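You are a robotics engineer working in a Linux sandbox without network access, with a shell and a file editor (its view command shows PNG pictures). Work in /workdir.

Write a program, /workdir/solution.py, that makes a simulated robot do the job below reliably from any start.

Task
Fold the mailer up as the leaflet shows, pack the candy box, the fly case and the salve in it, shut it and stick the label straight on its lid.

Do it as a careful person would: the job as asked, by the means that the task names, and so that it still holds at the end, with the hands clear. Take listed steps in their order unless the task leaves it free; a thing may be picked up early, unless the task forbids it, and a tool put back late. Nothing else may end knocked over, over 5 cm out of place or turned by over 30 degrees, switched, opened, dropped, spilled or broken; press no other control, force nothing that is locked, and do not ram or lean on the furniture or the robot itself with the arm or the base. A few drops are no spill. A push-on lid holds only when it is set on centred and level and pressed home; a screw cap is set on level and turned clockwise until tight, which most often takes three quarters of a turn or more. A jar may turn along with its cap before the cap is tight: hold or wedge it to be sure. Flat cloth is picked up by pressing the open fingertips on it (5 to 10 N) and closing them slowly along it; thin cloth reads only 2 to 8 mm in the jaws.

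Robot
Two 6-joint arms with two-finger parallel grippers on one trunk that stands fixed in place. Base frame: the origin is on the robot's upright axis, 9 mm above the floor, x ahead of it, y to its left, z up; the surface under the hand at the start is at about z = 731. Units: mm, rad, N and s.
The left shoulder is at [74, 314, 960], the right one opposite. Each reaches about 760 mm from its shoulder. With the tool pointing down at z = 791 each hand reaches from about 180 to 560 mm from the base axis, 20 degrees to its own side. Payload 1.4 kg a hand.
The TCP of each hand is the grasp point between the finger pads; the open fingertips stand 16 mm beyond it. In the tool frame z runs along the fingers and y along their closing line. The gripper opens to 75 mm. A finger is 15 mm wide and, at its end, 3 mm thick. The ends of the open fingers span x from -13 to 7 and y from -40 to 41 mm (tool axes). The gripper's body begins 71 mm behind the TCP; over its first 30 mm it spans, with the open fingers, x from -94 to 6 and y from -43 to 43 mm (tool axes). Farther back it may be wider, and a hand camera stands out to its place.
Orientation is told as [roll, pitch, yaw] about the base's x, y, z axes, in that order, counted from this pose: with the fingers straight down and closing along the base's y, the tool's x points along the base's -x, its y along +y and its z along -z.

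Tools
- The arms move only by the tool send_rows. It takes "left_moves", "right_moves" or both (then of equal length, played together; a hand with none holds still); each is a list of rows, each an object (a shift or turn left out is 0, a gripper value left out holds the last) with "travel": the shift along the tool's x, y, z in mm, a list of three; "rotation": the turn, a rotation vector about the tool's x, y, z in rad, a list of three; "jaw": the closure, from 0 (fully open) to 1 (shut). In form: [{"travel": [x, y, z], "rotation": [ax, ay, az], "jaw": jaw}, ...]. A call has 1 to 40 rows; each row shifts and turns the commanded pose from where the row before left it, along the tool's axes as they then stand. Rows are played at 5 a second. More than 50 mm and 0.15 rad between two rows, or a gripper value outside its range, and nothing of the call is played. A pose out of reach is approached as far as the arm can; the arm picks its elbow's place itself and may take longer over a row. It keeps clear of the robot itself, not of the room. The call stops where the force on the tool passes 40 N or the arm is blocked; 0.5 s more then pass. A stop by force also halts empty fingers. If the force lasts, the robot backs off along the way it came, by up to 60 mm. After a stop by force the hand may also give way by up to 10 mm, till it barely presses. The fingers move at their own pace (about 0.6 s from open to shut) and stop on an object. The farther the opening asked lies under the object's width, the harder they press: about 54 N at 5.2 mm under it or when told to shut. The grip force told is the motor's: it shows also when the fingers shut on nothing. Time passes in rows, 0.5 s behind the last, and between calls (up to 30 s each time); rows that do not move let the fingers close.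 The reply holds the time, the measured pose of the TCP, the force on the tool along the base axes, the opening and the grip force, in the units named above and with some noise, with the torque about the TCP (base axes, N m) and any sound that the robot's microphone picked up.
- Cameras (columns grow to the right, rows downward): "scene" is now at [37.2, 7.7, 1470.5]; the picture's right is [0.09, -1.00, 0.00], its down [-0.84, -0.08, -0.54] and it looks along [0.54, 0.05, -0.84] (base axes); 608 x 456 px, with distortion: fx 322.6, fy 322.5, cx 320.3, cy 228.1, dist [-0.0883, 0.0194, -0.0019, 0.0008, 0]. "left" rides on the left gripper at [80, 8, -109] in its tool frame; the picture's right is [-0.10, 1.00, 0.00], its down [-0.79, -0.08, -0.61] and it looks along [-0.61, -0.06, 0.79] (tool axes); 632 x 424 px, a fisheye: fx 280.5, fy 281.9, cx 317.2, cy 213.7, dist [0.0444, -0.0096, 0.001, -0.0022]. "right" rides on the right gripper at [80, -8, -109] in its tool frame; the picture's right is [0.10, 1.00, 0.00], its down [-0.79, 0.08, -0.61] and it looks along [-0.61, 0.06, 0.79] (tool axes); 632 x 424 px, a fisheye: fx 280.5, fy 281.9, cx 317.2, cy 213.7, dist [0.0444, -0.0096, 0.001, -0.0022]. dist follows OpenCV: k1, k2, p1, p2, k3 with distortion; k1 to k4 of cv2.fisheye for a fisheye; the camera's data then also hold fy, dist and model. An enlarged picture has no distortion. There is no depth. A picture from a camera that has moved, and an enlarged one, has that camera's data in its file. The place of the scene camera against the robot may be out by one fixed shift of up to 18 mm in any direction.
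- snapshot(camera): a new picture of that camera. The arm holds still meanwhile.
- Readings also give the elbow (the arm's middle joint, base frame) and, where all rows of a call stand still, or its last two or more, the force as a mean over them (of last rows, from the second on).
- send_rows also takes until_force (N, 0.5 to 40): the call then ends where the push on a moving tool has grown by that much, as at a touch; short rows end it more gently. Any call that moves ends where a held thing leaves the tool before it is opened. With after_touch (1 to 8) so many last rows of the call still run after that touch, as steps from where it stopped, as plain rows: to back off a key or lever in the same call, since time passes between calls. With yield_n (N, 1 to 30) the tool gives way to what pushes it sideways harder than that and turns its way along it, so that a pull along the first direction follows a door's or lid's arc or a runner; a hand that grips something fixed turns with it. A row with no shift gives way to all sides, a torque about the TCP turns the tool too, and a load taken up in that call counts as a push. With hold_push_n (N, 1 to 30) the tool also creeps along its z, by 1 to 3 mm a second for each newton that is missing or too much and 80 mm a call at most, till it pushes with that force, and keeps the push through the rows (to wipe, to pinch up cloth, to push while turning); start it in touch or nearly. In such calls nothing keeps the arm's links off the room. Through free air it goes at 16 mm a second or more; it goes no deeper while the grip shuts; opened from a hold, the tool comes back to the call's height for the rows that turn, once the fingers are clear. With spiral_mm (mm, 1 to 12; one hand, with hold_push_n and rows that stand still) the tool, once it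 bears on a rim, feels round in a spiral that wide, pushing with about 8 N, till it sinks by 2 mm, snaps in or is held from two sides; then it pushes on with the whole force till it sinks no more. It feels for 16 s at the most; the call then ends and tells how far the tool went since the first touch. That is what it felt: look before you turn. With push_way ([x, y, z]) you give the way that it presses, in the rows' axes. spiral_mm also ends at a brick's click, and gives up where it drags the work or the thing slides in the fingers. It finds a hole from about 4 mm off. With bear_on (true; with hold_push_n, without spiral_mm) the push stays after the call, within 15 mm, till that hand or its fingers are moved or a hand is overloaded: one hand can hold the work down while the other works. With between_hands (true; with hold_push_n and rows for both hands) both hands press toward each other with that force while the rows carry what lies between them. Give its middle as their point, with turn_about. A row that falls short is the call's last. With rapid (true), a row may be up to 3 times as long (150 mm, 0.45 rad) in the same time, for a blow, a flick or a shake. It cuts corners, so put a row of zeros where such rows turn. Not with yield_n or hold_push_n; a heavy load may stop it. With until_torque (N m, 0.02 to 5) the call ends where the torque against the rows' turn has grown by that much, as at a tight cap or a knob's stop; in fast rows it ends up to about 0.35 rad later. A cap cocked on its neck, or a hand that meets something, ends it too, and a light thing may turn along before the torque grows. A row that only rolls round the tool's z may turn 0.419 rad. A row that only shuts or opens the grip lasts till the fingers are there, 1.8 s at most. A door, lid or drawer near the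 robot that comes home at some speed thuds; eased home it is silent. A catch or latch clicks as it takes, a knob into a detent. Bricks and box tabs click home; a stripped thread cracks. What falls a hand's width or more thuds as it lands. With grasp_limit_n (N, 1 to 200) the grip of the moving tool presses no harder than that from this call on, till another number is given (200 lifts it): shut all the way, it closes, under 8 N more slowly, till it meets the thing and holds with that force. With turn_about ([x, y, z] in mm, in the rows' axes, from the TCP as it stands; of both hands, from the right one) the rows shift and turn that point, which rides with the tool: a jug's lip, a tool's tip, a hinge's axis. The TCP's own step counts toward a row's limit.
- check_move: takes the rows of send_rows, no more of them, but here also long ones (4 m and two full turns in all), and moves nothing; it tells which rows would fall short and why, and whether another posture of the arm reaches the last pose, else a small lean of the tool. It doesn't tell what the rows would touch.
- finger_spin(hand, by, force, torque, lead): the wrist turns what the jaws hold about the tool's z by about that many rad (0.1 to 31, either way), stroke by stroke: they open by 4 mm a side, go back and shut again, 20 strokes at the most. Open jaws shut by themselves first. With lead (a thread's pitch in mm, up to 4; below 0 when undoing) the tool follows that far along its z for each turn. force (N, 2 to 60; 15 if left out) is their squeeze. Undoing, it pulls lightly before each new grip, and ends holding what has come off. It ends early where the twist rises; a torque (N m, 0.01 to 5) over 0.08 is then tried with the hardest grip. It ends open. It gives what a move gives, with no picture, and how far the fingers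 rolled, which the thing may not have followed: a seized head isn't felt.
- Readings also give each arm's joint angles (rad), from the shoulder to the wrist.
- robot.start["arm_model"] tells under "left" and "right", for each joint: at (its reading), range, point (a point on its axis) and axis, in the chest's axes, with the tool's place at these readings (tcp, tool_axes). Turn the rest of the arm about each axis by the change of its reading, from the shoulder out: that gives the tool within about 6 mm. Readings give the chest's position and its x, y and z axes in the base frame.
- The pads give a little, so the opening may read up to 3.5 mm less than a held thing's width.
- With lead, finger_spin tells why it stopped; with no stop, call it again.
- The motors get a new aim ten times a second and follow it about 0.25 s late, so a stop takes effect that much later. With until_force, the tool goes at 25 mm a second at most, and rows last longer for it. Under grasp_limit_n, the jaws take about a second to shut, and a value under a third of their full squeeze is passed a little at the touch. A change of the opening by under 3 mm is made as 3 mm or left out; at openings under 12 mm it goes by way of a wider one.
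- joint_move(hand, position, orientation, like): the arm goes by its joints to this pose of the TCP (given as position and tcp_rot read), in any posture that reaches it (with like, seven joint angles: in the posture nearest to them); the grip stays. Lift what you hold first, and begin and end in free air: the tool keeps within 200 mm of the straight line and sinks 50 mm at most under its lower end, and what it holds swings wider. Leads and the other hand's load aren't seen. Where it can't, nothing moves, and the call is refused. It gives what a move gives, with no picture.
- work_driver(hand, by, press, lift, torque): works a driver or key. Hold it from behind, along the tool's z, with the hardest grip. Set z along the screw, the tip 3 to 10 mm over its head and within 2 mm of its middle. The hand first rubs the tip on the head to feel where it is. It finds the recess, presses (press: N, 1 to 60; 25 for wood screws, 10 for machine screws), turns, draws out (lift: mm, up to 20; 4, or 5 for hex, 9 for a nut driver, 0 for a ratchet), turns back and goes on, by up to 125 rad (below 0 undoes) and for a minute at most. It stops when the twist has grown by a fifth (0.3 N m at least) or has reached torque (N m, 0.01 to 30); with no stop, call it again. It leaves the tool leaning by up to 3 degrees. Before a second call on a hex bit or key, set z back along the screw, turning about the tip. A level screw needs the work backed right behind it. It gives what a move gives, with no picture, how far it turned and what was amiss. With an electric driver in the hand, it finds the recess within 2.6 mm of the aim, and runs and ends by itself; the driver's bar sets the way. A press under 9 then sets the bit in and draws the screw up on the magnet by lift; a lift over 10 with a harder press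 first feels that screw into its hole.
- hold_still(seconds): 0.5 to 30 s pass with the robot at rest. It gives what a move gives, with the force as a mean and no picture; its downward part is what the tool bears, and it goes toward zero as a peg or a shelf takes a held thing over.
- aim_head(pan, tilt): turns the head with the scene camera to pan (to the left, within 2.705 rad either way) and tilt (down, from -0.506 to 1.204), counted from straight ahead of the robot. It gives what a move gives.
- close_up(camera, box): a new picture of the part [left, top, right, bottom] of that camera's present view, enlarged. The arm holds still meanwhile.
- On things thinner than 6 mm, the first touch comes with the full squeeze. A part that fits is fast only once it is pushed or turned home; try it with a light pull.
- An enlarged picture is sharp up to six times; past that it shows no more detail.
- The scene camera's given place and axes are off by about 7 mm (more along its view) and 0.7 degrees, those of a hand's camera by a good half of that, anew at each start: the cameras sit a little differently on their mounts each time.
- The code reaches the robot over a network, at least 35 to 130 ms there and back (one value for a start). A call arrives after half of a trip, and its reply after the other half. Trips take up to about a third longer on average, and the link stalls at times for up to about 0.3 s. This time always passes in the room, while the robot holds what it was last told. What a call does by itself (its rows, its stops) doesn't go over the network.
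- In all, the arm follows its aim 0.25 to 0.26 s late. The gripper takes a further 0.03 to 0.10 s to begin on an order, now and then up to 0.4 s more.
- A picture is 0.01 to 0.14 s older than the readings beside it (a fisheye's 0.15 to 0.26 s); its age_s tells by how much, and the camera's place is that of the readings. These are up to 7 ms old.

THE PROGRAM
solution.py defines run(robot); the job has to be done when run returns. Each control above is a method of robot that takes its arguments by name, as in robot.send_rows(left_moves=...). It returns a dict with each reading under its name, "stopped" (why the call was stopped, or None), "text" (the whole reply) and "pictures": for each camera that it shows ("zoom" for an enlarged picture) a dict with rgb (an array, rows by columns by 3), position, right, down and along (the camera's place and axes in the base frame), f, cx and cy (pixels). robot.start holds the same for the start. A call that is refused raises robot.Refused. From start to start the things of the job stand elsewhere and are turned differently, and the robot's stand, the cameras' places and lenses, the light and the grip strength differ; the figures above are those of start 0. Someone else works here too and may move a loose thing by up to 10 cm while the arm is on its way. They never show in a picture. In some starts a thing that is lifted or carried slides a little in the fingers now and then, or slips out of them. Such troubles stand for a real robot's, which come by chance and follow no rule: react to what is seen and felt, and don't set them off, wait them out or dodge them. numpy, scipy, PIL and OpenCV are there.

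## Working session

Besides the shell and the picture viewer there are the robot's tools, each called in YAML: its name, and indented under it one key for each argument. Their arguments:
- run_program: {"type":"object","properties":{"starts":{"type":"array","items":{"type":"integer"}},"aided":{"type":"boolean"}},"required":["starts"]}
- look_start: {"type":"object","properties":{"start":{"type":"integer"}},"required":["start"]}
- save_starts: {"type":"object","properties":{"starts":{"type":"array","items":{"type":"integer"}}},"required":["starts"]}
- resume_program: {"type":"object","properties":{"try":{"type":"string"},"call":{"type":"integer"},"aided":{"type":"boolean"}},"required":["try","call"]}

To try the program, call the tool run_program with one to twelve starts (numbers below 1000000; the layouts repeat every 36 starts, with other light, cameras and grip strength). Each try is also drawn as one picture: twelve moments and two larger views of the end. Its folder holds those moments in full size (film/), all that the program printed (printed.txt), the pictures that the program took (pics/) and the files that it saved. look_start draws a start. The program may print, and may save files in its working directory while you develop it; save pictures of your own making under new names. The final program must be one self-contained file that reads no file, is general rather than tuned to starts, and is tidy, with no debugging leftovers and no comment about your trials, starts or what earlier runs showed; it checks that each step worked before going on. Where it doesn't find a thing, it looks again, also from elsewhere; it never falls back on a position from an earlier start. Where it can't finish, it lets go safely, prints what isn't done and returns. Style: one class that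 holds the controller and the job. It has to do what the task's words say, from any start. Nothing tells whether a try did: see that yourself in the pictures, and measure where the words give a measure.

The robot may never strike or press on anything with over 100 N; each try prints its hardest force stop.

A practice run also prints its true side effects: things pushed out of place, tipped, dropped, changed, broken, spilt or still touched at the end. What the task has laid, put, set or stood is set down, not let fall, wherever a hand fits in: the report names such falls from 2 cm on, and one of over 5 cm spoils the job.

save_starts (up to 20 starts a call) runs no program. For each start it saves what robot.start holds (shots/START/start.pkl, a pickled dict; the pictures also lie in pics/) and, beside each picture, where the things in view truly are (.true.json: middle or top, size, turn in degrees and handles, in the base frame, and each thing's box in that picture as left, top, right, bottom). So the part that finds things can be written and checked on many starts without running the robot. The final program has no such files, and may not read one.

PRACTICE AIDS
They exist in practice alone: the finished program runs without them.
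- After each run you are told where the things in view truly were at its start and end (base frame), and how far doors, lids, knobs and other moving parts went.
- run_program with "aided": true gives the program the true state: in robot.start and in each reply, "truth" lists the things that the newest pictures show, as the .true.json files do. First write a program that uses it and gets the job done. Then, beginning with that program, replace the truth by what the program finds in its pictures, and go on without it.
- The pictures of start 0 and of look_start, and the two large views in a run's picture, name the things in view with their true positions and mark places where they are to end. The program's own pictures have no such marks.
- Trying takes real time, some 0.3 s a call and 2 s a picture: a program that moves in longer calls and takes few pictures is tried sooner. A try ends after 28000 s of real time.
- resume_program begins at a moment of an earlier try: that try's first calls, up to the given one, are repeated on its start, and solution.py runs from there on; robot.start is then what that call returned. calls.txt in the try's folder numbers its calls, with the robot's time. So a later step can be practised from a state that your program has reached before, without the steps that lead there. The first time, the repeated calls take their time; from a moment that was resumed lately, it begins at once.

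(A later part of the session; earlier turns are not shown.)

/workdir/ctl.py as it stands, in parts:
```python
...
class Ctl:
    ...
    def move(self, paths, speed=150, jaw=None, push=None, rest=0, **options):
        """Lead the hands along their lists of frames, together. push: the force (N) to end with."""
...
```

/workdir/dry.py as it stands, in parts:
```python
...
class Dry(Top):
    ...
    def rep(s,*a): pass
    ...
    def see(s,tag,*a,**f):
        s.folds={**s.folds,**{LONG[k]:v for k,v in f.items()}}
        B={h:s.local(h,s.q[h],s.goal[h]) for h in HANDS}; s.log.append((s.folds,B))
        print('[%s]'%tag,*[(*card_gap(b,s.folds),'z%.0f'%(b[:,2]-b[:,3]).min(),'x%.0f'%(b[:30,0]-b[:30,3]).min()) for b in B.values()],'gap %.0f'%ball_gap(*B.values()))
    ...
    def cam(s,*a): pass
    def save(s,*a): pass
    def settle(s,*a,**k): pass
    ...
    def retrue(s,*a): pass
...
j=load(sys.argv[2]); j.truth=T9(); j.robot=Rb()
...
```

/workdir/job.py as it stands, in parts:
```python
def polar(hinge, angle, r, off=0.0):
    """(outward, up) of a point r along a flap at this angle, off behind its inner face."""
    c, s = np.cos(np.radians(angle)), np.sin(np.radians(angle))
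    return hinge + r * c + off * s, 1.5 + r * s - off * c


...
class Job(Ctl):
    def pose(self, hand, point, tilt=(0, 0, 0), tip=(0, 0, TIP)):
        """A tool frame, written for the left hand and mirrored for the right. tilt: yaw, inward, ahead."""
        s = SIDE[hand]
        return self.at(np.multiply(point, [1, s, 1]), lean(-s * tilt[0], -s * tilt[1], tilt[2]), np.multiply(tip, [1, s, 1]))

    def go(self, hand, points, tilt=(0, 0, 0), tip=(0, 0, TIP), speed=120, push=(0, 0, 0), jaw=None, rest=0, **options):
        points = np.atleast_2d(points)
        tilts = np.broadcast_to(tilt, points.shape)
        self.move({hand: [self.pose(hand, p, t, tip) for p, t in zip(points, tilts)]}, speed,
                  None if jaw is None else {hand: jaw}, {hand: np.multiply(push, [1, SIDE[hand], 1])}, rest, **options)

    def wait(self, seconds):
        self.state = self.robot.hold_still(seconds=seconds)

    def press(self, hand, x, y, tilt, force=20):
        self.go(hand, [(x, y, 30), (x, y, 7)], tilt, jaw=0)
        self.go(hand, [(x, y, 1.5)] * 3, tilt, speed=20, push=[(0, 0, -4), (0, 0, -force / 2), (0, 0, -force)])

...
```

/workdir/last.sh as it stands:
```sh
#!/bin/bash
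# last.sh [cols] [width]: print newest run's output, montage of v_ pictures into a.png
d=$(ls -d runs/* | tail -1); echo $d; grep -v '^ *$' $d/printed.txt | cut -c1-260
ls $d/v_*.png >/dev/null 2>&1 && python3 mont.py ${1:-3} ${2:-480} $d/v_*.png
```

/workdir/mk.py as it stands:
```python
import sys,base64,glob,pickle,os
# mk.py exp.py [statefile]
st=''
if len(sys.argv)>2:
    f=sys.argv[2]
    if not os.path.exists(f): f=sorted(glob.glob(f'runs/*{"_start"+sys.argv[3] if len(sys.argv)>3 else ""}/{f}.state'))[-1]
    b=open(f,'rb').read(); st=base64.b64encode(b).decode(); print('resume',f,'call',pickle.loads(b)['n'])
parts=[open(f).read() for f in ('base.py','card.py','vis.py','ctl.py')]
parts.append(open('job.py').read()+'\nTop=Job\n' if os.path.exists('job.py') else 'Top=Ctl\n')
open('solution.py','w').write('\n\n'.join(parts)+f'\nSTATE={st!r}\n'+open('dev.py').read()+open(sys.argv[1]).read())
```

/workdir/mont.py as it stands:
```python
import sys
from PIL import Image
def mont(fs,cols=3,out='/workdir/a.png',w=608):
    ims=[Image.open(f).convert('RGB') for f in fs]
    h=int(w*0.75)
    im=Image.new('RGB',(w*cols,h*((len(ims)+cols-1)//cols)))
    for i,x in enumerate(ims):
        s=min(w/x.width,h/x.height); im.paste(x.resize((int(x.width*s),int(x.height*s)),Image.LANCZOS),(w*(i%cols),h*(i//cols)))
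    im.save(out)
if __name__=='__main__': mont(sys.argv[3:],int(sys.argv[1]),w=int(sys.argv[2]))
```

View /workdir/a.png

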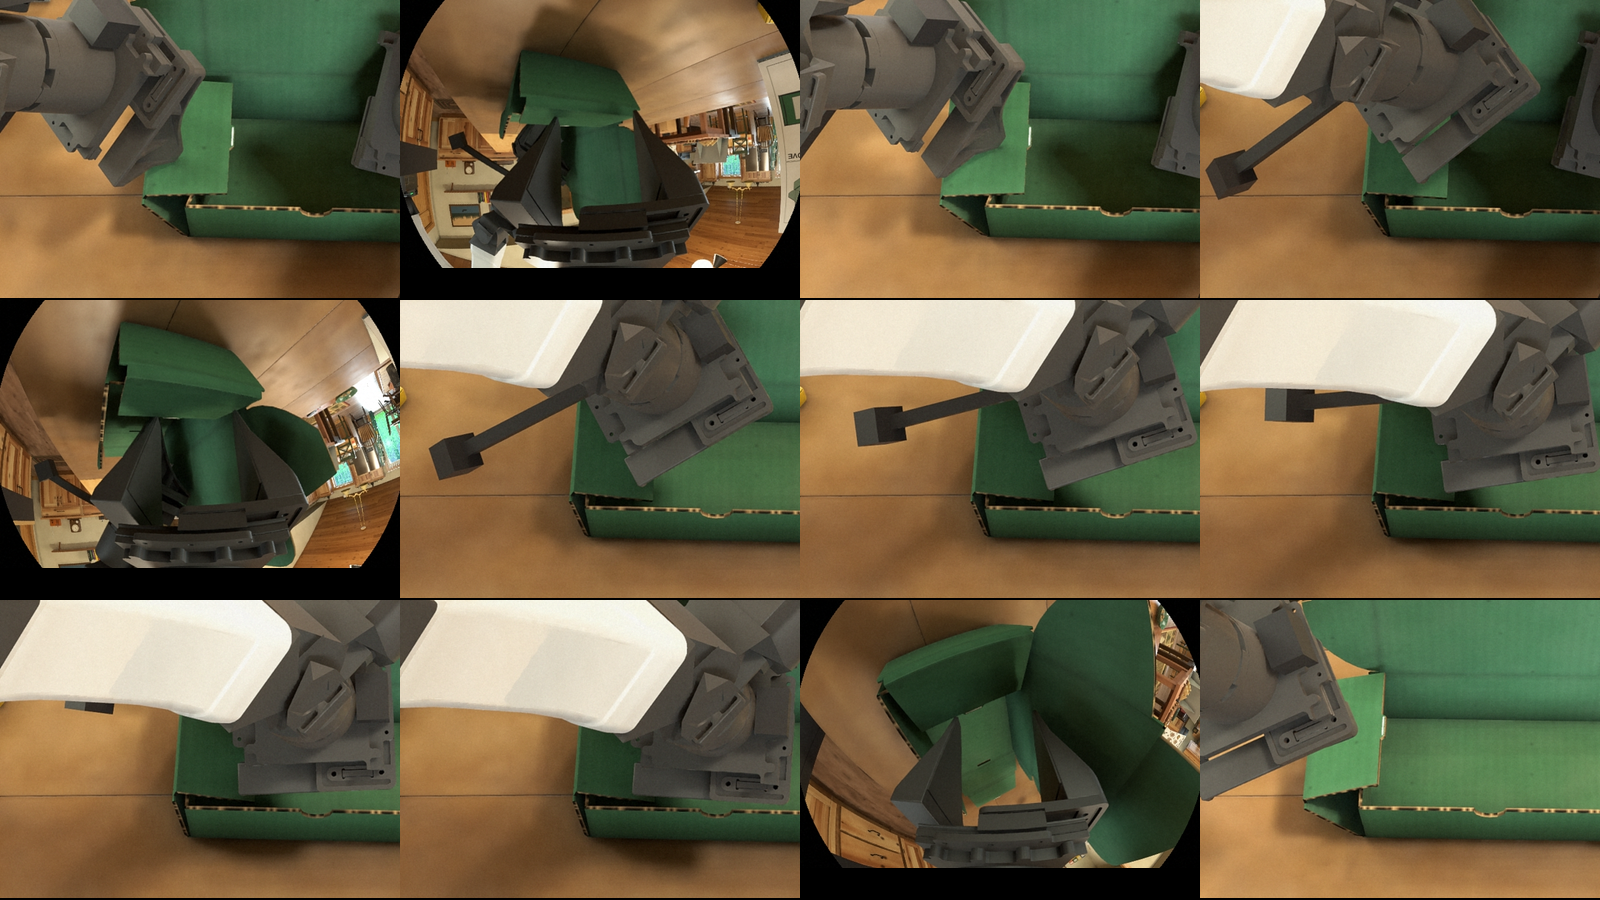

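```bash
cd /workdir && cat > e.py <<'E'
def exp(j):
    L,R='left','right'
    S=lambda t,**f: (j.rep(L),j.see(t,90,(0,80,40),**f))
    for i in (-5,-12):
        j.go(L,(0,89,60),(90,i,20),speed=30,push=(0,-2,-14),rest=20); S('p%d'%i,F=84,B=84,Lo=90,Lt=90,Li=65,Lfe=90,Lbe=90)
    j.go(L,[(0,89,61),(0,105,75),(0,150,110)],(90,5,20),speed=50); S('rel',Lo=52,Lt=52)
    j.go(L,(0,190,110),(0,30,25),jaw=46)
    j.retrue()
    j.go(R,(-20,40,110),(0,20,33)); j.press(R,15,33,(0,20,33),10)
    def outer(lo,r=50): return (0,*polar(93.3,lo,r,2))
    tip=(0,23,16)
    j.go(L,[outer(35,75),outer(42)],(0,30,25),tip); j.settle(L); S('by')
    j.go(L,[outer(a) for a in (55,70,82,92)],[(0,i,28) for i in (30,25,18,10)],tip,speed=50,push=(0,-2,0)); S('up',Lo=90)
    for z,w,i in ((35,46,5),(25,36,0),(15,24,0)):
        j.go(L,(0,95,z),(0,i,28),(0,w/2,16),speed=30,jaw=w); S('z%d'%z)
    j.save('a')
    j.go(L,(0,90,14),(0,-3,28),speed=30,jaw=0,rest=10,grasp_limit_n=4); S('sq'); j.cam(L,'c')
    j.go(L,(0,90,8),(0,-3,28),speed=30,push=(0,0,-6),rest=5); S('dn')
    j.go(L,(0,90,14),(0,-3,28),jaw=35,rest=3); S('open'); j.cam(L,'c')
    j.save('b')
E
python3 dry.py e.py runs/047_start29/a.state; python3 mk.py e.py runs/047_start29/a.state
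```

```text
[p-5] (21, 'left top', 11, 'z71', 'x-97') (114, 'right wing', 15, 'z141', 'x-195') gap 137
[p-12] (21, 'left top', 11, 'z68', 'x-97') (114, 'right wing', 15, 'z141', 'x-195') gap 114
[rel] (61, 'tuck', 36, 'z129', 'x-95') (114, 'right wing', 15, 'z141', 'x-195') gap 248
[by] (11, 'left inner', 11, 'z65', 'x-155') (8, 'front', 21, 'z19', 'x-153') gap 141
[up] (19, 'left top', 11, 'z80', 'x-160') (8, 'front', 21, 'z19', 'x-153') gap 69
[z35] (3, 'left inner', 11, 'z61', 'x-159') (8, 'front', 21, 'z19', 'x-153') gap 47
[z25] (-9, 'left inner', 11, 'z49', 'x-159') (8, 'front', 21, 'z19', 'x-153') gap 30
[z15] (-9, 'left inner', 12, 'z39', 'x-159') (8, 'front', 21, 'z19', 'x-153') gap 35
[sq] (-9, 'left top', 16, 'z38', 'x-159') (8, 'front', 21, 'z19', 'x-153') gap 32
[dn] (-10, 'left front ear', 11, 'z31', 'x-160') (8, 'front', 21, 'z19', 'x-153') gap 31
[open] (-9, 'left top', 16, 'z38', 'x-159') (8, 'front', 21, 'z19', 'x-153') gap 31
time 35.4
resume runs/047_start29/a.state call 313
```

resume_program:
  try: "047_start29"
  call: 313
  aided: true

```text
start 29: the program ran to its end; ended at 472 s after 33 calls; force stops 0; side effects: gift mailer is still touched; gift mailer left inner is still touched; picture: runs/051_start29/film.png
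truly, at the start (base frame, mm): mailer middle [408.0, -18.0, 734.0], turned -73.0 degrees; candy box middle [336.0, 391.0, 741.0], turned 1.0 degrees; mailer inside top [412.0, -16.0, 735.0], turned -73.0 degrees; fly case middle [482.0, 298.0, 741.0], turned -116.0 degrees; salve middle [434.0, 437.0, 741.0], turned -89.0 degrees; label middle [574.0, -238.0, 807.0], turned -118.0 degrees; mailer left inner wall middle [354.0, 161.0, 734.0], turned to -0.0 degrees (shut 90.0, open 0.0); mailer left wall top middle [363.0, 131.0, 734.0], turned to -0.0 degrees (shut 90.0, open 0.0); mailer left outer wall middle [372.0, 100.0, 734.0], turned to -0.0 degrees (shut 90.0, open 0.0); mailer left front ear middle [300.0, 67.0, 734.0], turned to -0.0 degrees (shut 90.0, open 0.0); mailer left back ear middle [451.0, 113.0, 734.0], turned to 0.0 degrees (shut 90.0, open 0.0); mailer left lid wing middle [531.0, 128.0, 734.0], turned to 0.0 degrees (shut 90.0, open 0.0); mailer right front ear middle [365.0, -148.0, 734.0], turned to -0.0 degrees (shut 90.0, open 0.0); mailer right inner wall middle [462.0, -196.0, 734.0], turned to -0.0 degrees (shut 90.0, open 0.0); mailer right wall top middle [453.0, -166.0, 734.0], turned to -0.0 degrees (shut 90.0, open 0.0); mailer front wall middle [331.0, -41.0, 734.0], turned to 0.0 degrees (shut 90.0, open 0.0)
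truly, at the end (base frame, mm): mailer middle [430.0, -1.0, 734.0], turned -89.0 degrees; candy box middle [336.0, 391.0, 741.0], turned 1.0 degrees; mailer inside top [434.0, -1.0, 735.0], turned -89.0 degrees; fly case middle [482.0, 298.0, 741.0], turned -116.0 degrees; salve middle [434.0, 437.0, 741.0], turned -89.0 degrees; label middle [574.0, -238.0, 807.0], turned -118.0 degrees; mailer left outer wall middle [428.0, 93.0, 763.0], turned to 89.8 degrees (shut 90.0, open 0.0); mailer left inner wall middle [428.0, 86.0, 766.0], turned to 109.1 degrees (shut 90.0, open 0.0); mailer left front ear middle [396.0, 89.0, 763.0], turned to 89.5 degrees (shut 90.0, open 0.0); mailer left wall top middle [428.0, 90.0, 793.0], turned to 69.4 degrees (shut 90.0, open 0.0); mailer left back ear middle [459.0, 90.0, 763.0], turned to 89.5 degrees (shut 90.0, open 0.0); mailer front wall middle [375.0, -2.0, 762.0], turned to 84.2 degrees (shut 90.0, open 0.0); mailer back wall middle [484.0, 1.0, 763.0], turned to 84.8 degrees (shut 90.0, open 0.0); mailer right outer wall middle [432.0, -123.0, 734.0], turned to 0.0 degrees (shut 90.0, open 0.0); mailer right front ear middle [375.0, -114.0, 761.0], turned to -7.1 degrees (shut 90.0, open 0.0); mailer right back ear middle [490.0, -111.0, 761.0], turned to -9.8 degrees (shut 90.0, open 0.0)
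truly, parts that move: mailer left inner wall turns from 90 (shut) to 0 (open) degrees: -0 at the start, -0 to 111.7 on the way, 109.1 at the end; mailer left wall top turns from 90 (shut) to 0 (open) degrees: -0 at the start, -0 to 90.2 on the way, 69.4 at the end; mailer left outer wall turns from 90 (shut) to 0 (open) degrees: -0 at the start, -0 to 90.9 on the way, 89.8 at the end; mailer left front ear turns from 90 (shut) to 0 (open) degrees: -0 at the start, -0 to 124.8 on the way, 89.5 at the end; mailer left back ear turns from 90 (shut) to 0 (open) degrees: 0 at the start, 0 to 105.2 on the way, 89.5 at the end; mailer left lid wing turns from 90 (shut) to 0 (open) degrees: 0 at the start, 0 to 0.1 on the way, 0.1 at the end; mailer right front ear turns from 90 (shut) to 0 (open) degrees: -0 at the start, -7.1 to -0 on the way, -7.1 at the end; mailer right inner wall turns from 90 (shut) to 0 (open) degrees: -0 at the start, -0 to -0 on the way, -0 at the end
```

```bash
cd /workdir && ./last.sh 4 400
```

```text
runs/051_start29
    left tip [-6.  88.6 61.6] goal [-0. 89. 60.] F [-3.4  3.  14.8] w 0.0 dq [ -6. -74. -33.  33. 108. -23.]
[p-5] t=434 [424.0, 1.0, 734.0] -87.0 0 F=84 B=84 Lfe=95 Lo=91 Lt=90 Li=65 Rfe=-7
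    left tip [-6.8 85.9 62.4] goal [-0. 89. 60.] F [-3.   1.6 15.6] w 0.0 dq [ -1. -81. -21.  53. 133. -22.]
[p-12] t=440 [424.0, 1.0, 734.0] -87.0 0 F=84 B=84 Lfe=95 Lo=91 Lt=90 Li=65 Rfe=-7
    left tip [ -1.7 152.5 108.7] goal [ -0. 150. 110.] F [ 4.5 -3.  -0.5] w 0.0 dq [ 2. 14. -7. -3.  8.  5.]
[rel] t=443 [428.0, -2.0, 734.0] -89.0 0 Lfe=86 Lo=52 Lt=52 Li=65 Rfe=-7
[true] t=447 [428.0, -2.0, 734.0] -89.0 0 Lfe=86 Lbe=87 Lo=52 Lt=52 Li=65 Rfe=-7
    left tip [  0.8 109.8  48.6] goal [  0.  111.9  45. ] F [-3.3  1.5  8. ] w 46.1 dq [ -0. -46.  -9. -11. -82.  14.]
[by] t=457 [429.0, -1.0, 734.0] -89.0 0 F=88 B=85 Lfe=125 Lbe=87 Lo=70 Lt=53 Li=64 Rfe=-7
    left tip [-4.9 75.2 49.7] goal [-0.  70.9 55.5] F [-3.3  4.4 -0.2] w 45.7 dq [-16.  -8.  22.  14.  19. -17.]
[up] t=460 [429.0, -1.0, 734.0] -89.0 0 F=84 B=85 Lfe=90 Lo=90 Lt=52 Li=65 Rfe=-7 Rbe=-10
    left tip [-1.9 76.6 36.9] goal [ 0.  72.1 37. ] F [-2.2  3.5  1.1] w 45.7 dq [ -7. -18.  12.   3.  -1.   1.]
[z35] t=461 [429.0, -1.0, 734.0] -89.0 0 F=84 B=85 Lfe=88 Lo=84 Lt=55 Li=78 Rfe=-7 Rbe=-10
    left tip [-1.6 79.8 25.7] goal [-0. 77. 25.] F [-1.2  0.6  2.5] w 35.6 dq [ -7. -20.  16.  -5.  -8.   3.]
[z25] t=463 [429.0, -1.0, 734.0] -89.0 0 F=84 B=85 Lfe=89 Lo=87 Lt=61 Li=88 Rfe=-7 Rbe=-10
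    left tip [ 0.7 85.7 16. ] goal [ 0. 83. 15.] F [-0.5  0.   1.6] w 23.8 dq [  3. -18.  -3.   8.  16.   3.]
[z15] t=464 [429.0, -1.0, 734.0] -89.0 0 F=84 B=85 Lfe=89 Lo=89 Lt=68 Li=97 Rfe=-7 Rbe=-10
SAVED a call 338
    left tip [-0.2 91.  14.6] goal [-0. 90. 14.] F [-2.4  1.6  3.4] w 9.7 dq [ -6. -16.  11.  -8.  -8.  13.]
[sq] t=467 [430.0, -1.0, 734.0] -89.0 0 F=84 B=85 Lfe=90 Lo=90 Lt=68 Li=112 Rfe=-7 Rbe=-10
    left tip [ 2.5 91.  14.6] goal [-0. 90.  8.] F [0.2 0.  9. ] w 9.7 dq [ -6. -60. -22. -18.  11.   9.]
[dn] t=470 [430.0, -1.0, 734.0] -89.0 0 F=84 B=85 Lfe=90 Lo=90 Lt=70 Li=110 Rfe=-7 Rbe=-10
    left tip [-4.8 94.5 10.1] goal [-0. 90. 14.] F [-0.4 -0.3 -1.9] w 34.6 dq [-5. 17. 17. -1. -6.  6.]
[open] t=472 [430.0, -1.0, 734.0] -89.0 0 F=84 B=85 Lfe=90 Lo=90 Lt=69 Li=109 Rfe=-7 Rbe=-10
SAVED b call 346
```

View /workdir/a.png

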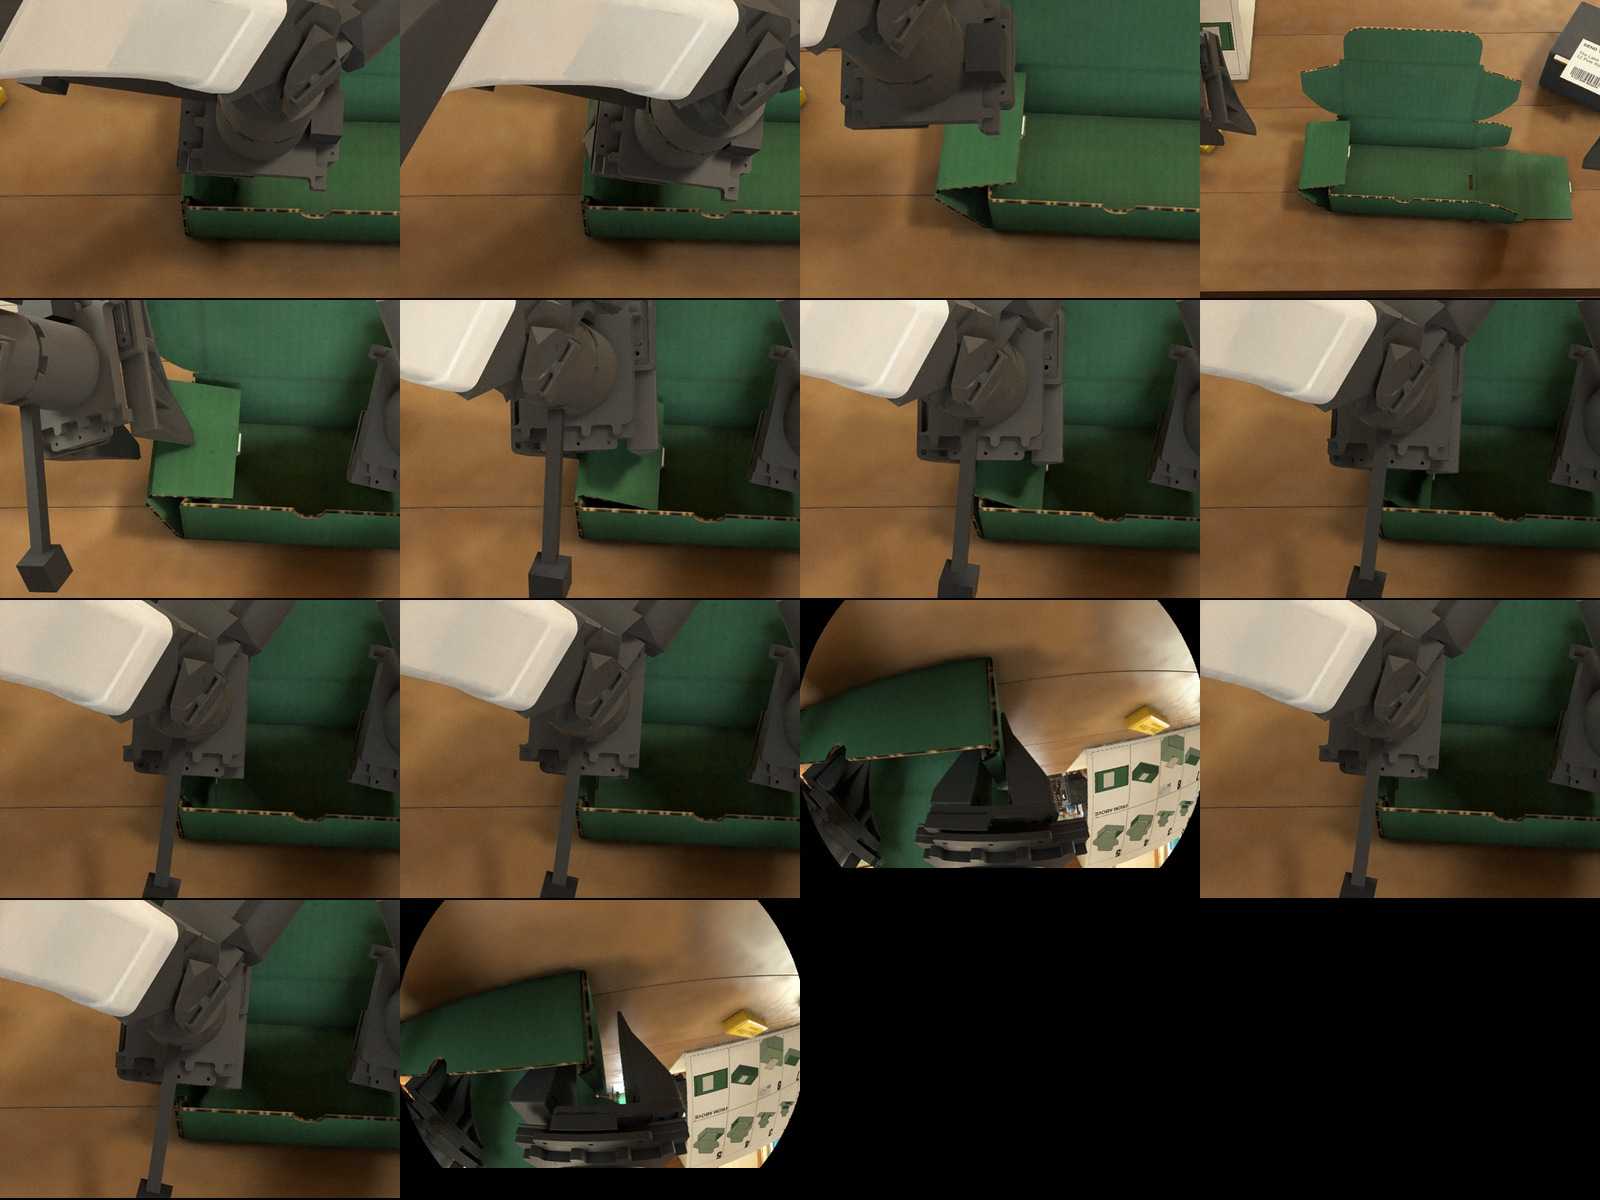

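```bash
cd /workdir && tail -12 runs/051_start29/calls.txt | cut -c1-300; cat > e.py <<'E'
def exp(j):
    L,R='left','right'
    S=lambda t,**f: (j.rep(L),j.see(t,90,(0,80,40),**f))
    print(j.robot.start.keys()); 
    j.go(L,(0,88,18),(0,0,28),jaw=60,rest=3); S('open'); print(j.state['text'],j.state.keys())
    j.go(L,[(0,88,80),(0,190,130)],(0,10,28)); S('away')
    j.see('zoom',35,(0,85,30))
    j.save('a')
    j.go(R,[(15,40,15),(-10,60,100),(-30,200,120)],(0,22,33))
    j.go(L,[(0,120,110),(0,89,72)],(90,0,20),jaw=0); j.settle(L)
    for f in (4,8,14):
        j.go(L,(0,89,60),(90,0,20),speed=30,push=(0,0,-f),rest=5); S('p%d'%f)
    j.go(L,[(0,89,65),(0,89,90),(0,190,130)],(90,0,20)); S('rel')
    j.save('b')
E
python3 mk.py e.py runs/051_start29/b.state
```

```text
335 462.7 s send_rows
336 462.8 s close_up
337 464.0 s send_rows
338 464.1 s close_up
339 467.4 s send_rows
340 467.5 s close_up
341 467.8 s snapshot
342 469.9 s send_rows
343 470.0 s close_up
344 471.8 s send_rows
345 471.9 s close_up
346 472.2 s snapshot
resume runs/051_start29/b.state call 346
```

resume_program:
  try: "051_start29"
  call: 346
  aided: true

```text
start 29: the program ran to its end; ended at 494 s after 16 calls; force stops 0; side effects: none; picture: runs/052_start29/film.png
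truly, at the start (base frame, mm): mailer middle [408.0, -18.0, 734.0], turned -73.0 degrees; candy box middle [336.0, 391.0, 741.0], turned 1.0 degrees; mailer inside top [412.0, -16.0, 735.0], turned -73.0 degrees; fly case middle [482.0, 298.0, 741.0], turned -116.0 degrees; salve middle [434.0, 437.0, 741.0], turned -89.0 degrees; label middle [574.0, -238.0, 807.0], turned -118.0 degrees; mailer left inner wall middle [354.0, 161.0, 734.0], turned to -0.0 degrees (shut 90.0, open 0.0); mailer left wall top middle [363.0, 131.0, 734.0], turned to -0.0 degrees (shut 90.0, open 0.0); mailer left outer wall middle [372.0, 100.0, 734.0], turned to -0.0 degrees (shut 90.0, open 0.0); mailer left front ear middle [300.0, 67.0, 734.0], turned to -0.0 degrees (shut 90.0, open 0.0); mailer left back ear middle [451.0, 113.0, 734.0], turned to 0.0 degrees (shut 90.0, open 0.0); mailer left lid wing middle [531.0, 128.0, 734.0], turned to 0.0 degrees (shut 90.0, open 0.0); mailer right front ear middle [365.0, -148.0, 734.0], turned to -0.0 degrees (shut 90.0, open 0.0); mailer right inner wall middle [462.0, -196.0, 734.0], turned to -0.0 degrees (shut 90.0, open 0.0); mailer right wall top middle [453.0, -166.0, 734.0], turned to -0.0 degrees (shut 90.0, open 0.0); mailer front wall middle [331.0, -41.0, 734.0], turned to 0.0 degrees (shut 90.0, open 0.0)
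truly, at the end (base frame, mm): mailer middle [430.0, -1.0, 734.0], turned -89.0 degrees; candy box middle [336.0, 391.0, 741.0], turned 1.0 degrees; mailer inside top [434.0, 0.0, 735.0], turned -89.0 degrees; fly case middle [482.0, 298.0, 741.0], turned -116.0 degrees; salve middle [434.0, 437.0, 741.0], turned -89.0 degrees; label middle [574.0, -238.0, 807.0], turned -118.0 degrees; mailer left wall top middle [427.0, 128.0, 783.0], turned to 44.1 degrees (shut 90.0, open 0.0); mailer left lid wing middle [488.0, 104.0, 841.0], turned to 0.1 degrees (shut 90.0, open 0.0); mailer left inner wall middle [427.0, 99.0, 791.0], turned to 74.6 degrees (shut 90.0, open 0.0); mailer right inner wall middle [434.0, -187.0, 734.0], turned to -0.0 degrees (shut 90.0, open 0.0); mailer right front ear middle [375.0, -114.0, 761.0], turned to -7.1 degrees (shut 90.0, open 0.0); mailer left outer wall middle [427.0, 111.0, 757.0], turned to 52.4 degrees (shut 90.0, open 0.0); mailer right wall top middle [433.0, -155.0, 734.0], turned to -0.0 degrees (shut 90.0, open 0.0); mailer right lid wing middle [492.0, -102.0, 841.0], turned to 0.0 degrees (shut 90.0, open 0.0); mailer left front ear middle [396.0, 89.0, 763.0], turned to 89.7 degrees (shut 90.0, open 0.0); mailer left back ear middle [459.0, 91.0, 763.0], turned to 87.0 degrees (shut 90.0, open 0.0)
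truly, parts that move: mailer left inner wall turns from 90 (shut) to 0 (open) degrees: -0 at the start, -0 to 111.7 on the way, 74.6 at the end; mailer left wall top turns from 90 (shut) to 0 (open) degrees: -0 at the start, -0 to 90.2 on the way, 44.1 at the end; mailer left outer wall turns from 90 (shut) to 0 (open) degrees: -0 at the start, -0 to 90.9 on the way, 52.4 at the end; mailer left front ear turns from 90 (shut) to 0 (open) degrees: -0 at the start, -0 to 124.8 on the way, 89.7 at the end; mailer left back ear turns from 90 (shut) to 0 (open) degrees: 0 at the start, 0 to 87.3 on the way, 87 at the end; mailer left lid wing turns from 90 (shut) to 0 (open) degrees: 0 at the start, 0 to 0.1 on the way, 0.1 at the end; mailer right front ear turns from 90 (shut) to 0 (open) degrees: -0 at the start, -7.1 to -0 on the way, -7.1 at the end; mailer right inner wall turns from 90 (shut) to 0 (open) degrees: -0 at the start, -0 to -0 on the way, -0 at the end
```

```bash
cd /workdir && ./last.sh 4 400
```

```text
runs/052_start29
dict_keys(['stopped', 'text', 'clock', 'left_position', 'left_tcp_rot', 'left_wrist_force', 'left_ft_torque', 'left_gripper_width', 'left_grip_force', 'left_joint angles', 'left_elbow', 'right_position', 'right_tcp_rot', 'right_wrist_force', 'right_ft_torque',
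    left tip [-2.9 90.6 16.5] goal [ 0. 88. 18.] F [ 2.  -1.7 -0.6] w 59.8 dq [ 4. 12. -2. 14.  9. -0.]
[open] t=474 [430.0, -1.0, 734.0] -89.0 0 F=84 B=85 Lfe=90 Lo=90 Lt=69 Li=109 Rfe=-7 Rbe=-10
clock: 473.6
left_position: [415.9, 84.9, 763.6]
left_tcp_rot: [-0.066, -0.478, 0.105]
left_wrist_force: [2.0, -1.7, -0.6]
left_mean force: [2.96, -2.57, -1.12]
left_ft_torque: [0.06, -0.04, 0.01]
left_gripper_width: 59.8
left_grip_force: 0.0
left_joint angles: [0.579, 0.607, 0.0, 1.986, 0.126, 1.812, 0.616]
left_elbow: [203.1, 206.0, 1177.1]
right_position: [423.6, -35.5, 754.3]
right_tcp_rot: [0.415, -0.558, -0.156]
right_wrist_force: [-4.8, -3.1, 20.7]
right_mean force: [-4.6, -3.65, 21.05]
right_ft_torque: [-0.05, 0.07, 0.0]
right_gripper_width: 0.0
right_grip_force: 45.6
right_joint angles: [0.583, 0.651, 0.0, 2.117, -0.307, 1.599, 0.607]
right_elbow: [209.9, -201.1, 1169.8]
left joints allow a turn about the tool's z of: [2.793, -1.396]
chest position: [-0.4, 0.1, 960.1]
chest axes: [[1.0, 0.0, 0.0004], [0.0, 1.0, 0.0001], [-0.0004, -0.0001, 1.0]]
head pan, tilt: [0.079, 1.051] dict_keys(['stopped', 'text', 'clock', 'left_position', 'left_tcp_rot', 'left_wrist_force', 'left_mean force', 'left_ft_torque', 'left_gripper_width', 'left_grip_force', 'left_joint angles', 'left_elbow', 'right_position', 'right
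    left tip [ -1.3 190.8 129.8] goal [  0. 190. 130.] F [ 3.1 -0.9  0.2] w 59.8 dq [  7.  13. -11.  -0.  16.   9.]
[away] t=476 [430.0, -1.0, 734.0] -89.0 0 F=84 B=85 Lt=48 Li=69 Rfe=-7 Rbe=-10
[zoom] t=476 [430.0, -1.0, 734.0] -89.0 0 F=84 B=85 Lt=48 Li=69 Rfe=-7 Rbe=-10
SAVED a call 351
    left tip [-1.7 87.7 63.9] goal [ 0. 89. 60.] F [ 1.1 -0.7  7.9] w 0.0 dq [ -2. -40. -21.  16.  25. -13.]
[p4] t=487 [429.0, -1.0, 734.0] -89.0 0 F=84 B=85 Lfe=91 Lo=54 Lt=49 Li=70 Rfe=-7
    left tip [-3.8 86.6 62.8] goal [ 0. 89. 60.] F [-1.5 -0.2 10.1] w 0.0 dq [ -2. -59. -33.  -3.  49. -19.]
[p8] t=489 [429.0, -1.0, 734.0] -89.0 0 F=84 B=85 Lfe=92 Lo=54 Lt=48 Li=71 Rfe=-7
    left tip [-2.4 84.9 62.8] goal [ 0. 89. 60.] F [-1.1 -0.3 16. ] w 0.0 dq [ -1. -87. -53. -33.  82. -26.]
[p14] t=491 [429.0, -1.0, 734.0] -89.0 0 F=85 B=85 Lfe=97 Lo=57 Lt=44 Li=75 Rfe=-7
    left tip [  0.3 190.9 128.8] goal [  0. 190. 130.] F [ 2.5 -2.1 -0.8] w 0.0 dq [  5.  22. -16.  -3.  14.   7.]
[rel] t=494 [430.0, -1.0, 734.0] -89.0 0 Lfe=90 Lbe=87 Lo=52 Lt=44 Li=75 Rfe=-7
SAVED b call 362
```

View /workdir/a.png

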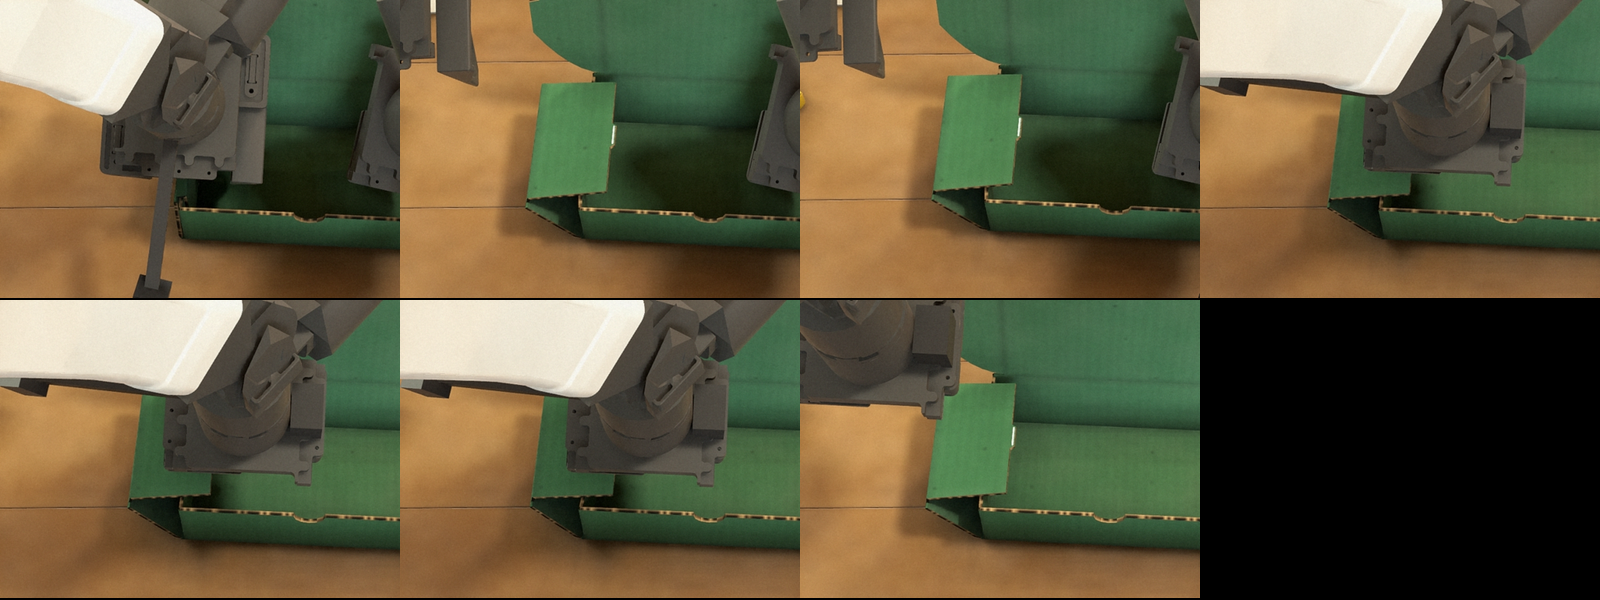

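```bash
cd /workdir && cat > e.py <<'E'
def exp(j):
    L,R='left','right'
    S=lambda t,**f: (j.rep(L),j.see(t,90,(0,80,40),**f))
    j.go(L,(0,88,18),(0,0,28),jaw=60,rest=3); j.wait(5); S('open')
    for z in (30,45,60,80):
        j.go(L,(0,88,z),(0,0,28),speed=40); S('z%d'%z)
    j.cam(L,'c')
    r=j.robot.close_up(camera=L,box=[230,100,400,228]); Image.fromarray(r['pictures']['zoom']['rgb']).save('v_%03d_c.png'%j.robot.n)
    j.go(L,[(0,88,110),(-20,190,130)],(0,10,28)); S('away')
    j.save('a')
E
python3 mk.py e.py runs/051_start29/b.state
```

```text
resume runs/051_start29/b.state call 346
```

resume_program:
  try: "051_start29"
  call: 346
  aided: true

```text
start 29: the program ran to its end; ended at 487 s after 15 calls; force stops 0; side effects: gift mailer is still touched; picture: runs/053_start29/film.png
truly, at the start (base frame, mm): mailer middle [408.0, -18.0, 734.0], turned -73.0 degrees; candy box middle [336.0, 391.0, 741.0], turned 1.0 degrees; mailer inside top [412.0, -16.0, 735.0], turned -73.0 degrees; fly case middle [482.0, 298.0, 741.0], turned -116.0 degrees; salve middle [434.0, 437.0, 741.0], turned -89.0 degrees; label middle [574.0, -238.0, 807.0], turned -118.0 degrees; mailer left inner wall middle [354.0, 161.0, 734.0], turned to -0.0 degrees (shut 90.0, open 0.0); mailer left wall top middle [363.0, 131.0, 734.0], turned to -0.0 degrees (shut 90.0, open 0.0); mailer left outer wall middle [372.0, 100.0, 734.0], turned to -0.0 degrees (shut 90.0, open 0.0); mailer left front ear middle [300.0, 67.0, 734.0], turned to -0.0 degrees (shut 90.0, open 0.0); mailer left back ear middle [451.0, 113.0, 734.0], turned to 0.0 degrees (shut 90.0, open 0.0); mailer left lid wing middle [531.0, 128.0, 734.0], turned to 0.0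 degrees (shut 90.0, open 0.0); mailer right front ear middle [365.0, -148.0, 734.0], turned to -0.0 degrees (shut 90.0, open 0.0); mailer right inner wall middle [462.0, -196.0, 734.0], turned to -0.0 degrees (shut 90.0, open 0.0); mailer right wall top middle [453.0, -166.0, 734.0], turned to -0.0 degrees (shut 90.0, open 0.0); mailer front wall middle [331.0, -41.0, 734.0], turned to 0.0 degrees (shut 90.0, open 0.0)
truly, at the end (base frame, mm): mailer middle [430.0, -1.0, 734.0], turned -89.0 degrees; candy box middle [336.0, 391.0, 741.0], turned 1.0 degrees; mailer inside top [434.0, 0.0, 735.0], turned -89.0 degrees; fly case middle [482.0, 298.0, 741.0], turned -116.0 degrees; salve middle [434.0, 437.0, 741.0], turned -89.0 degrees; label middle [574.0, -238.0, 807.0], turned -118.0 degrees; mailer front wall middle [375.0, -2.0, 762.0], turned to 84.1 degrees (shut 90.0, open 0.0); mailer back wall middle [484.0, 1.0, 763.0], turned to 84.8 degrees (shut 90.0, open 0.0); mailer right outer wall middle [432.0, -123.0, 734.0], turned to 0.0 degrees (shut 90.0, open 0.0); mailer right front ear middle [375.0, -114.0, 761.0], turned to -7.1 degrees (shut 90.0, open 0.0); mailer right back ear middle [490.0, -111.0, 761.0], turned to -9.8 degrees (shut 90.0, open 0.0); mailer right wall top middle [433.0, -155.0, 734.0], turned to -0.0 degrees (shut 90.0, open 0.0); mailer lid middle [491.0, 1.0, 841.0], turned to -0.0 degrees (shut 90.0, open 0.0); mailer left wall top middle [427.0, 127.0, 783.0], turned to 49.2 degrees (shut 90.0, open 0.0); mailer right lid wing middle [493.0, -102.0, 841.0], turned to 0.0 degrees (shut 90.0, open 0.0); mailer left inner wall middle [428.0, 99.0, 791.0], turned to 67.8 degrees (shut 90.0, open 0.0)
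truly, parts that move: mailer left inner wall turns from 90 (shut) to 0 (open) degrees: -0 at the start, -0 to 109.1 on the way, 67.8 at the end; mailer left wall top turns from 90 (shut) to 0 (open) degrees: -0 at the start, -0 to 69.4 on the way, 49.2 at the end; mailer left outer wall turns from 90 (shut) to 0 (open) degrees: -0 at the start, -0 to 89.8 on the way, 52.4 at the end; mailer left front ear turns from 90 (shut) to 0 (open) degrees: -0 at the start, -0 to 89.5 on the way, 84.9 at the end; mailer left back ear turns from 90 (shut) to 0 (open) degrees: 0 at the start, 0 to 89.5 on the way, 86.9 at the end; mailer left lid wing turns from 90 (shut) to 0 (open) degrees: 0 at the start, 0 to 0.1 on the way, 0.1 at the end; mailer right front ear turns from 90 (shut) to 0 (open) degrees: -0 at the start, -7.1 to -0 on the way, -7.1 at the end; mailer right inner wall turns from 90 (shut) to 0 (open) degrees: -0 at the start, -0 to -0 on the way, -0 at the end
```

```bash
cd /workdir && ./last.sh 4 400
```

```text
runs/053_start29
    left tip [-3.4 90.7 15.8] goal [ 0. 88. 18.] F [ 2.1 -2.4 -0.4] w 59.8 dq [ 5. 11.  5.  5.  9. -1.]
[open] t=479 [430.0, -1.0, 734.0] -89.0 0 F=84 B=85 Lfe=89 Lbe=89 Lo=87 Lt=59 Li=93 Rfe=-7 Rbe=-10
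    left tip [-1.6 88.4 27.5] goal [ 0. 88. 30.] F [ 1.  -0.8 -2.3] w 59.8 dq [  4.  18.  10. -10.   3.  -1.]
[z30] t=480 [430.0, -1.0, 734.0] -89.0 0 F=84 B=85 Lfe=89 Lbe=89 Lo=86 Lt=57 Li=87 Rfe=-7 Rbe=-10
    left tip [-2.1 89.  42. ] goal [ 0. 88. 45.] F [-0.7 -0.4 -2.3] w 59.8 dq [  3.  16.  17. -16.   2.   1.]
[z45] t=482 [430.0, -1.0, 734.0] -89.0 0 F=84 B=85 Lfe=88 Lbe=88 Lo=84 Lt=55 Li=77 Rfe=-7
    left tip [-1.  89.9 57.5] goal [ 0. 88. 60.] F [ 1.2 -0.7 -1.9] w 59.8 dq [ -0.  16.  14. -14.   1.  -1.]
[z60] t=483 [430.0, -1.0, 734.0] -89.0 0 F=84 B=85 Lfe=87 Lbe=87 Lo=74 Lt=50 Li=69 Rfe=-7
    left tip [-1.5 89.4 78. ] goal [ 0. 88. 80.] F [ 2.5 -1.6 -2.7] w 59.8 dq [ 2. 15. 13. -9.  2.  0.]
[z80] t=484 [430.0, -1.0, 734.0] -89.0 0 F=84 B=85 Lfe=85 Lbe=87 Lo=52 Lt=49 Li=68 Rfe=-7
    left tip [-20.  192.1 131.3] goal [-20. 190. 130.] F [ 2.7 -1.4 -0.3] w 59.8 dq [ -0.  12. -16.   4.   8.  -1.]
[away] t=487 [430.0, -1.0, 734.0] -89.0 0 F=84 B=85 Lt=49 Li=68 Rfe=-7 Rbe=-10
SAVED a call 361
```

View /workdir/a.png

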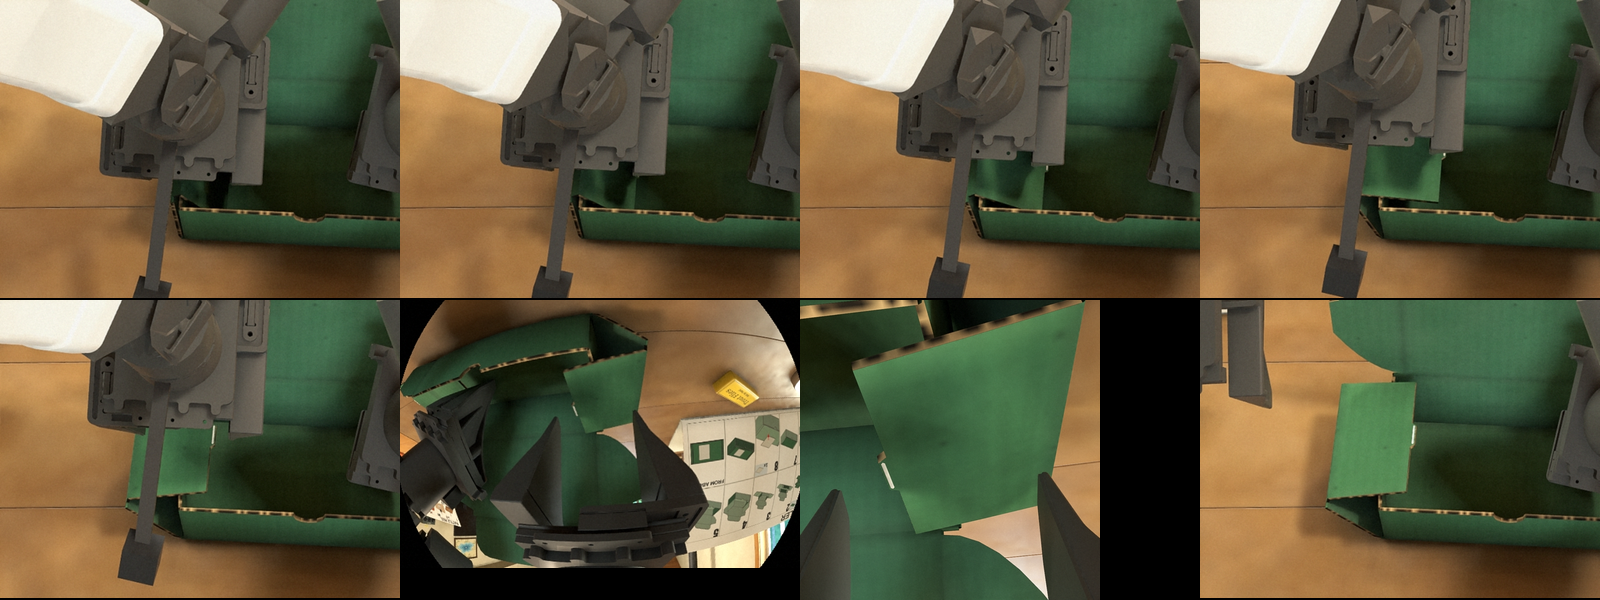

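```bash
cd /workdir && cat > e.py <<'E'
def exp(j):
    L,R='left','right'
    S=lambda t,**f: (j.rep(L),j.see(t,90,(0,80,40),**f))
    j.go(R,(15,33,1.5),(0,20,33),push=(0,0,-5))
    j.go(L,(0,90,22),(0,0,28),speed=30,jaw=0,rest=10,grasp_limit_n=6); S('sq')
    for f in (5,9,13,17,21):
        j.go(L,(0,90,12),(0,0,28),speed=30,push=(0,0,-f),rest=3); S('dn%d'%f)
    j.go(L,(0,90,12),(0,0,28),speed=30,push=(0,0,-3))
    j.go(L,(0,88,14),(0,0,28),jaw=60,rest=3); S('open')
    j.go(L,[(0,88,80),(0,120,110)],(0,0,28)); S('away')
    j.move({R:[j.pose(R,p,(0,22,33)) for p in [(15,40,15),(-10,60,100),(-30,200,120)]]})
    j.go(L,[(0,120,110),(0,89,72)],(90,0,20),jaw=0,grasp_limit_n=200); j.settle(L); S('above')
    j.save('a')
    for f in (2,6,12):
        j.go(L,(0,89,60),(90,0,20),speed=30,push=(0,0,-f),rest=5); S('p%d'%f)
    j.go(L,[(0,89,65),(0,89,90),(0,190,130)],(90,0,20)); j.wait(10); S('rel')
    j.save('b')
E
python3 mk.py e.py runs/051_start29/a.state
```

```text
resume runs/051_start29/a.state call 338
```

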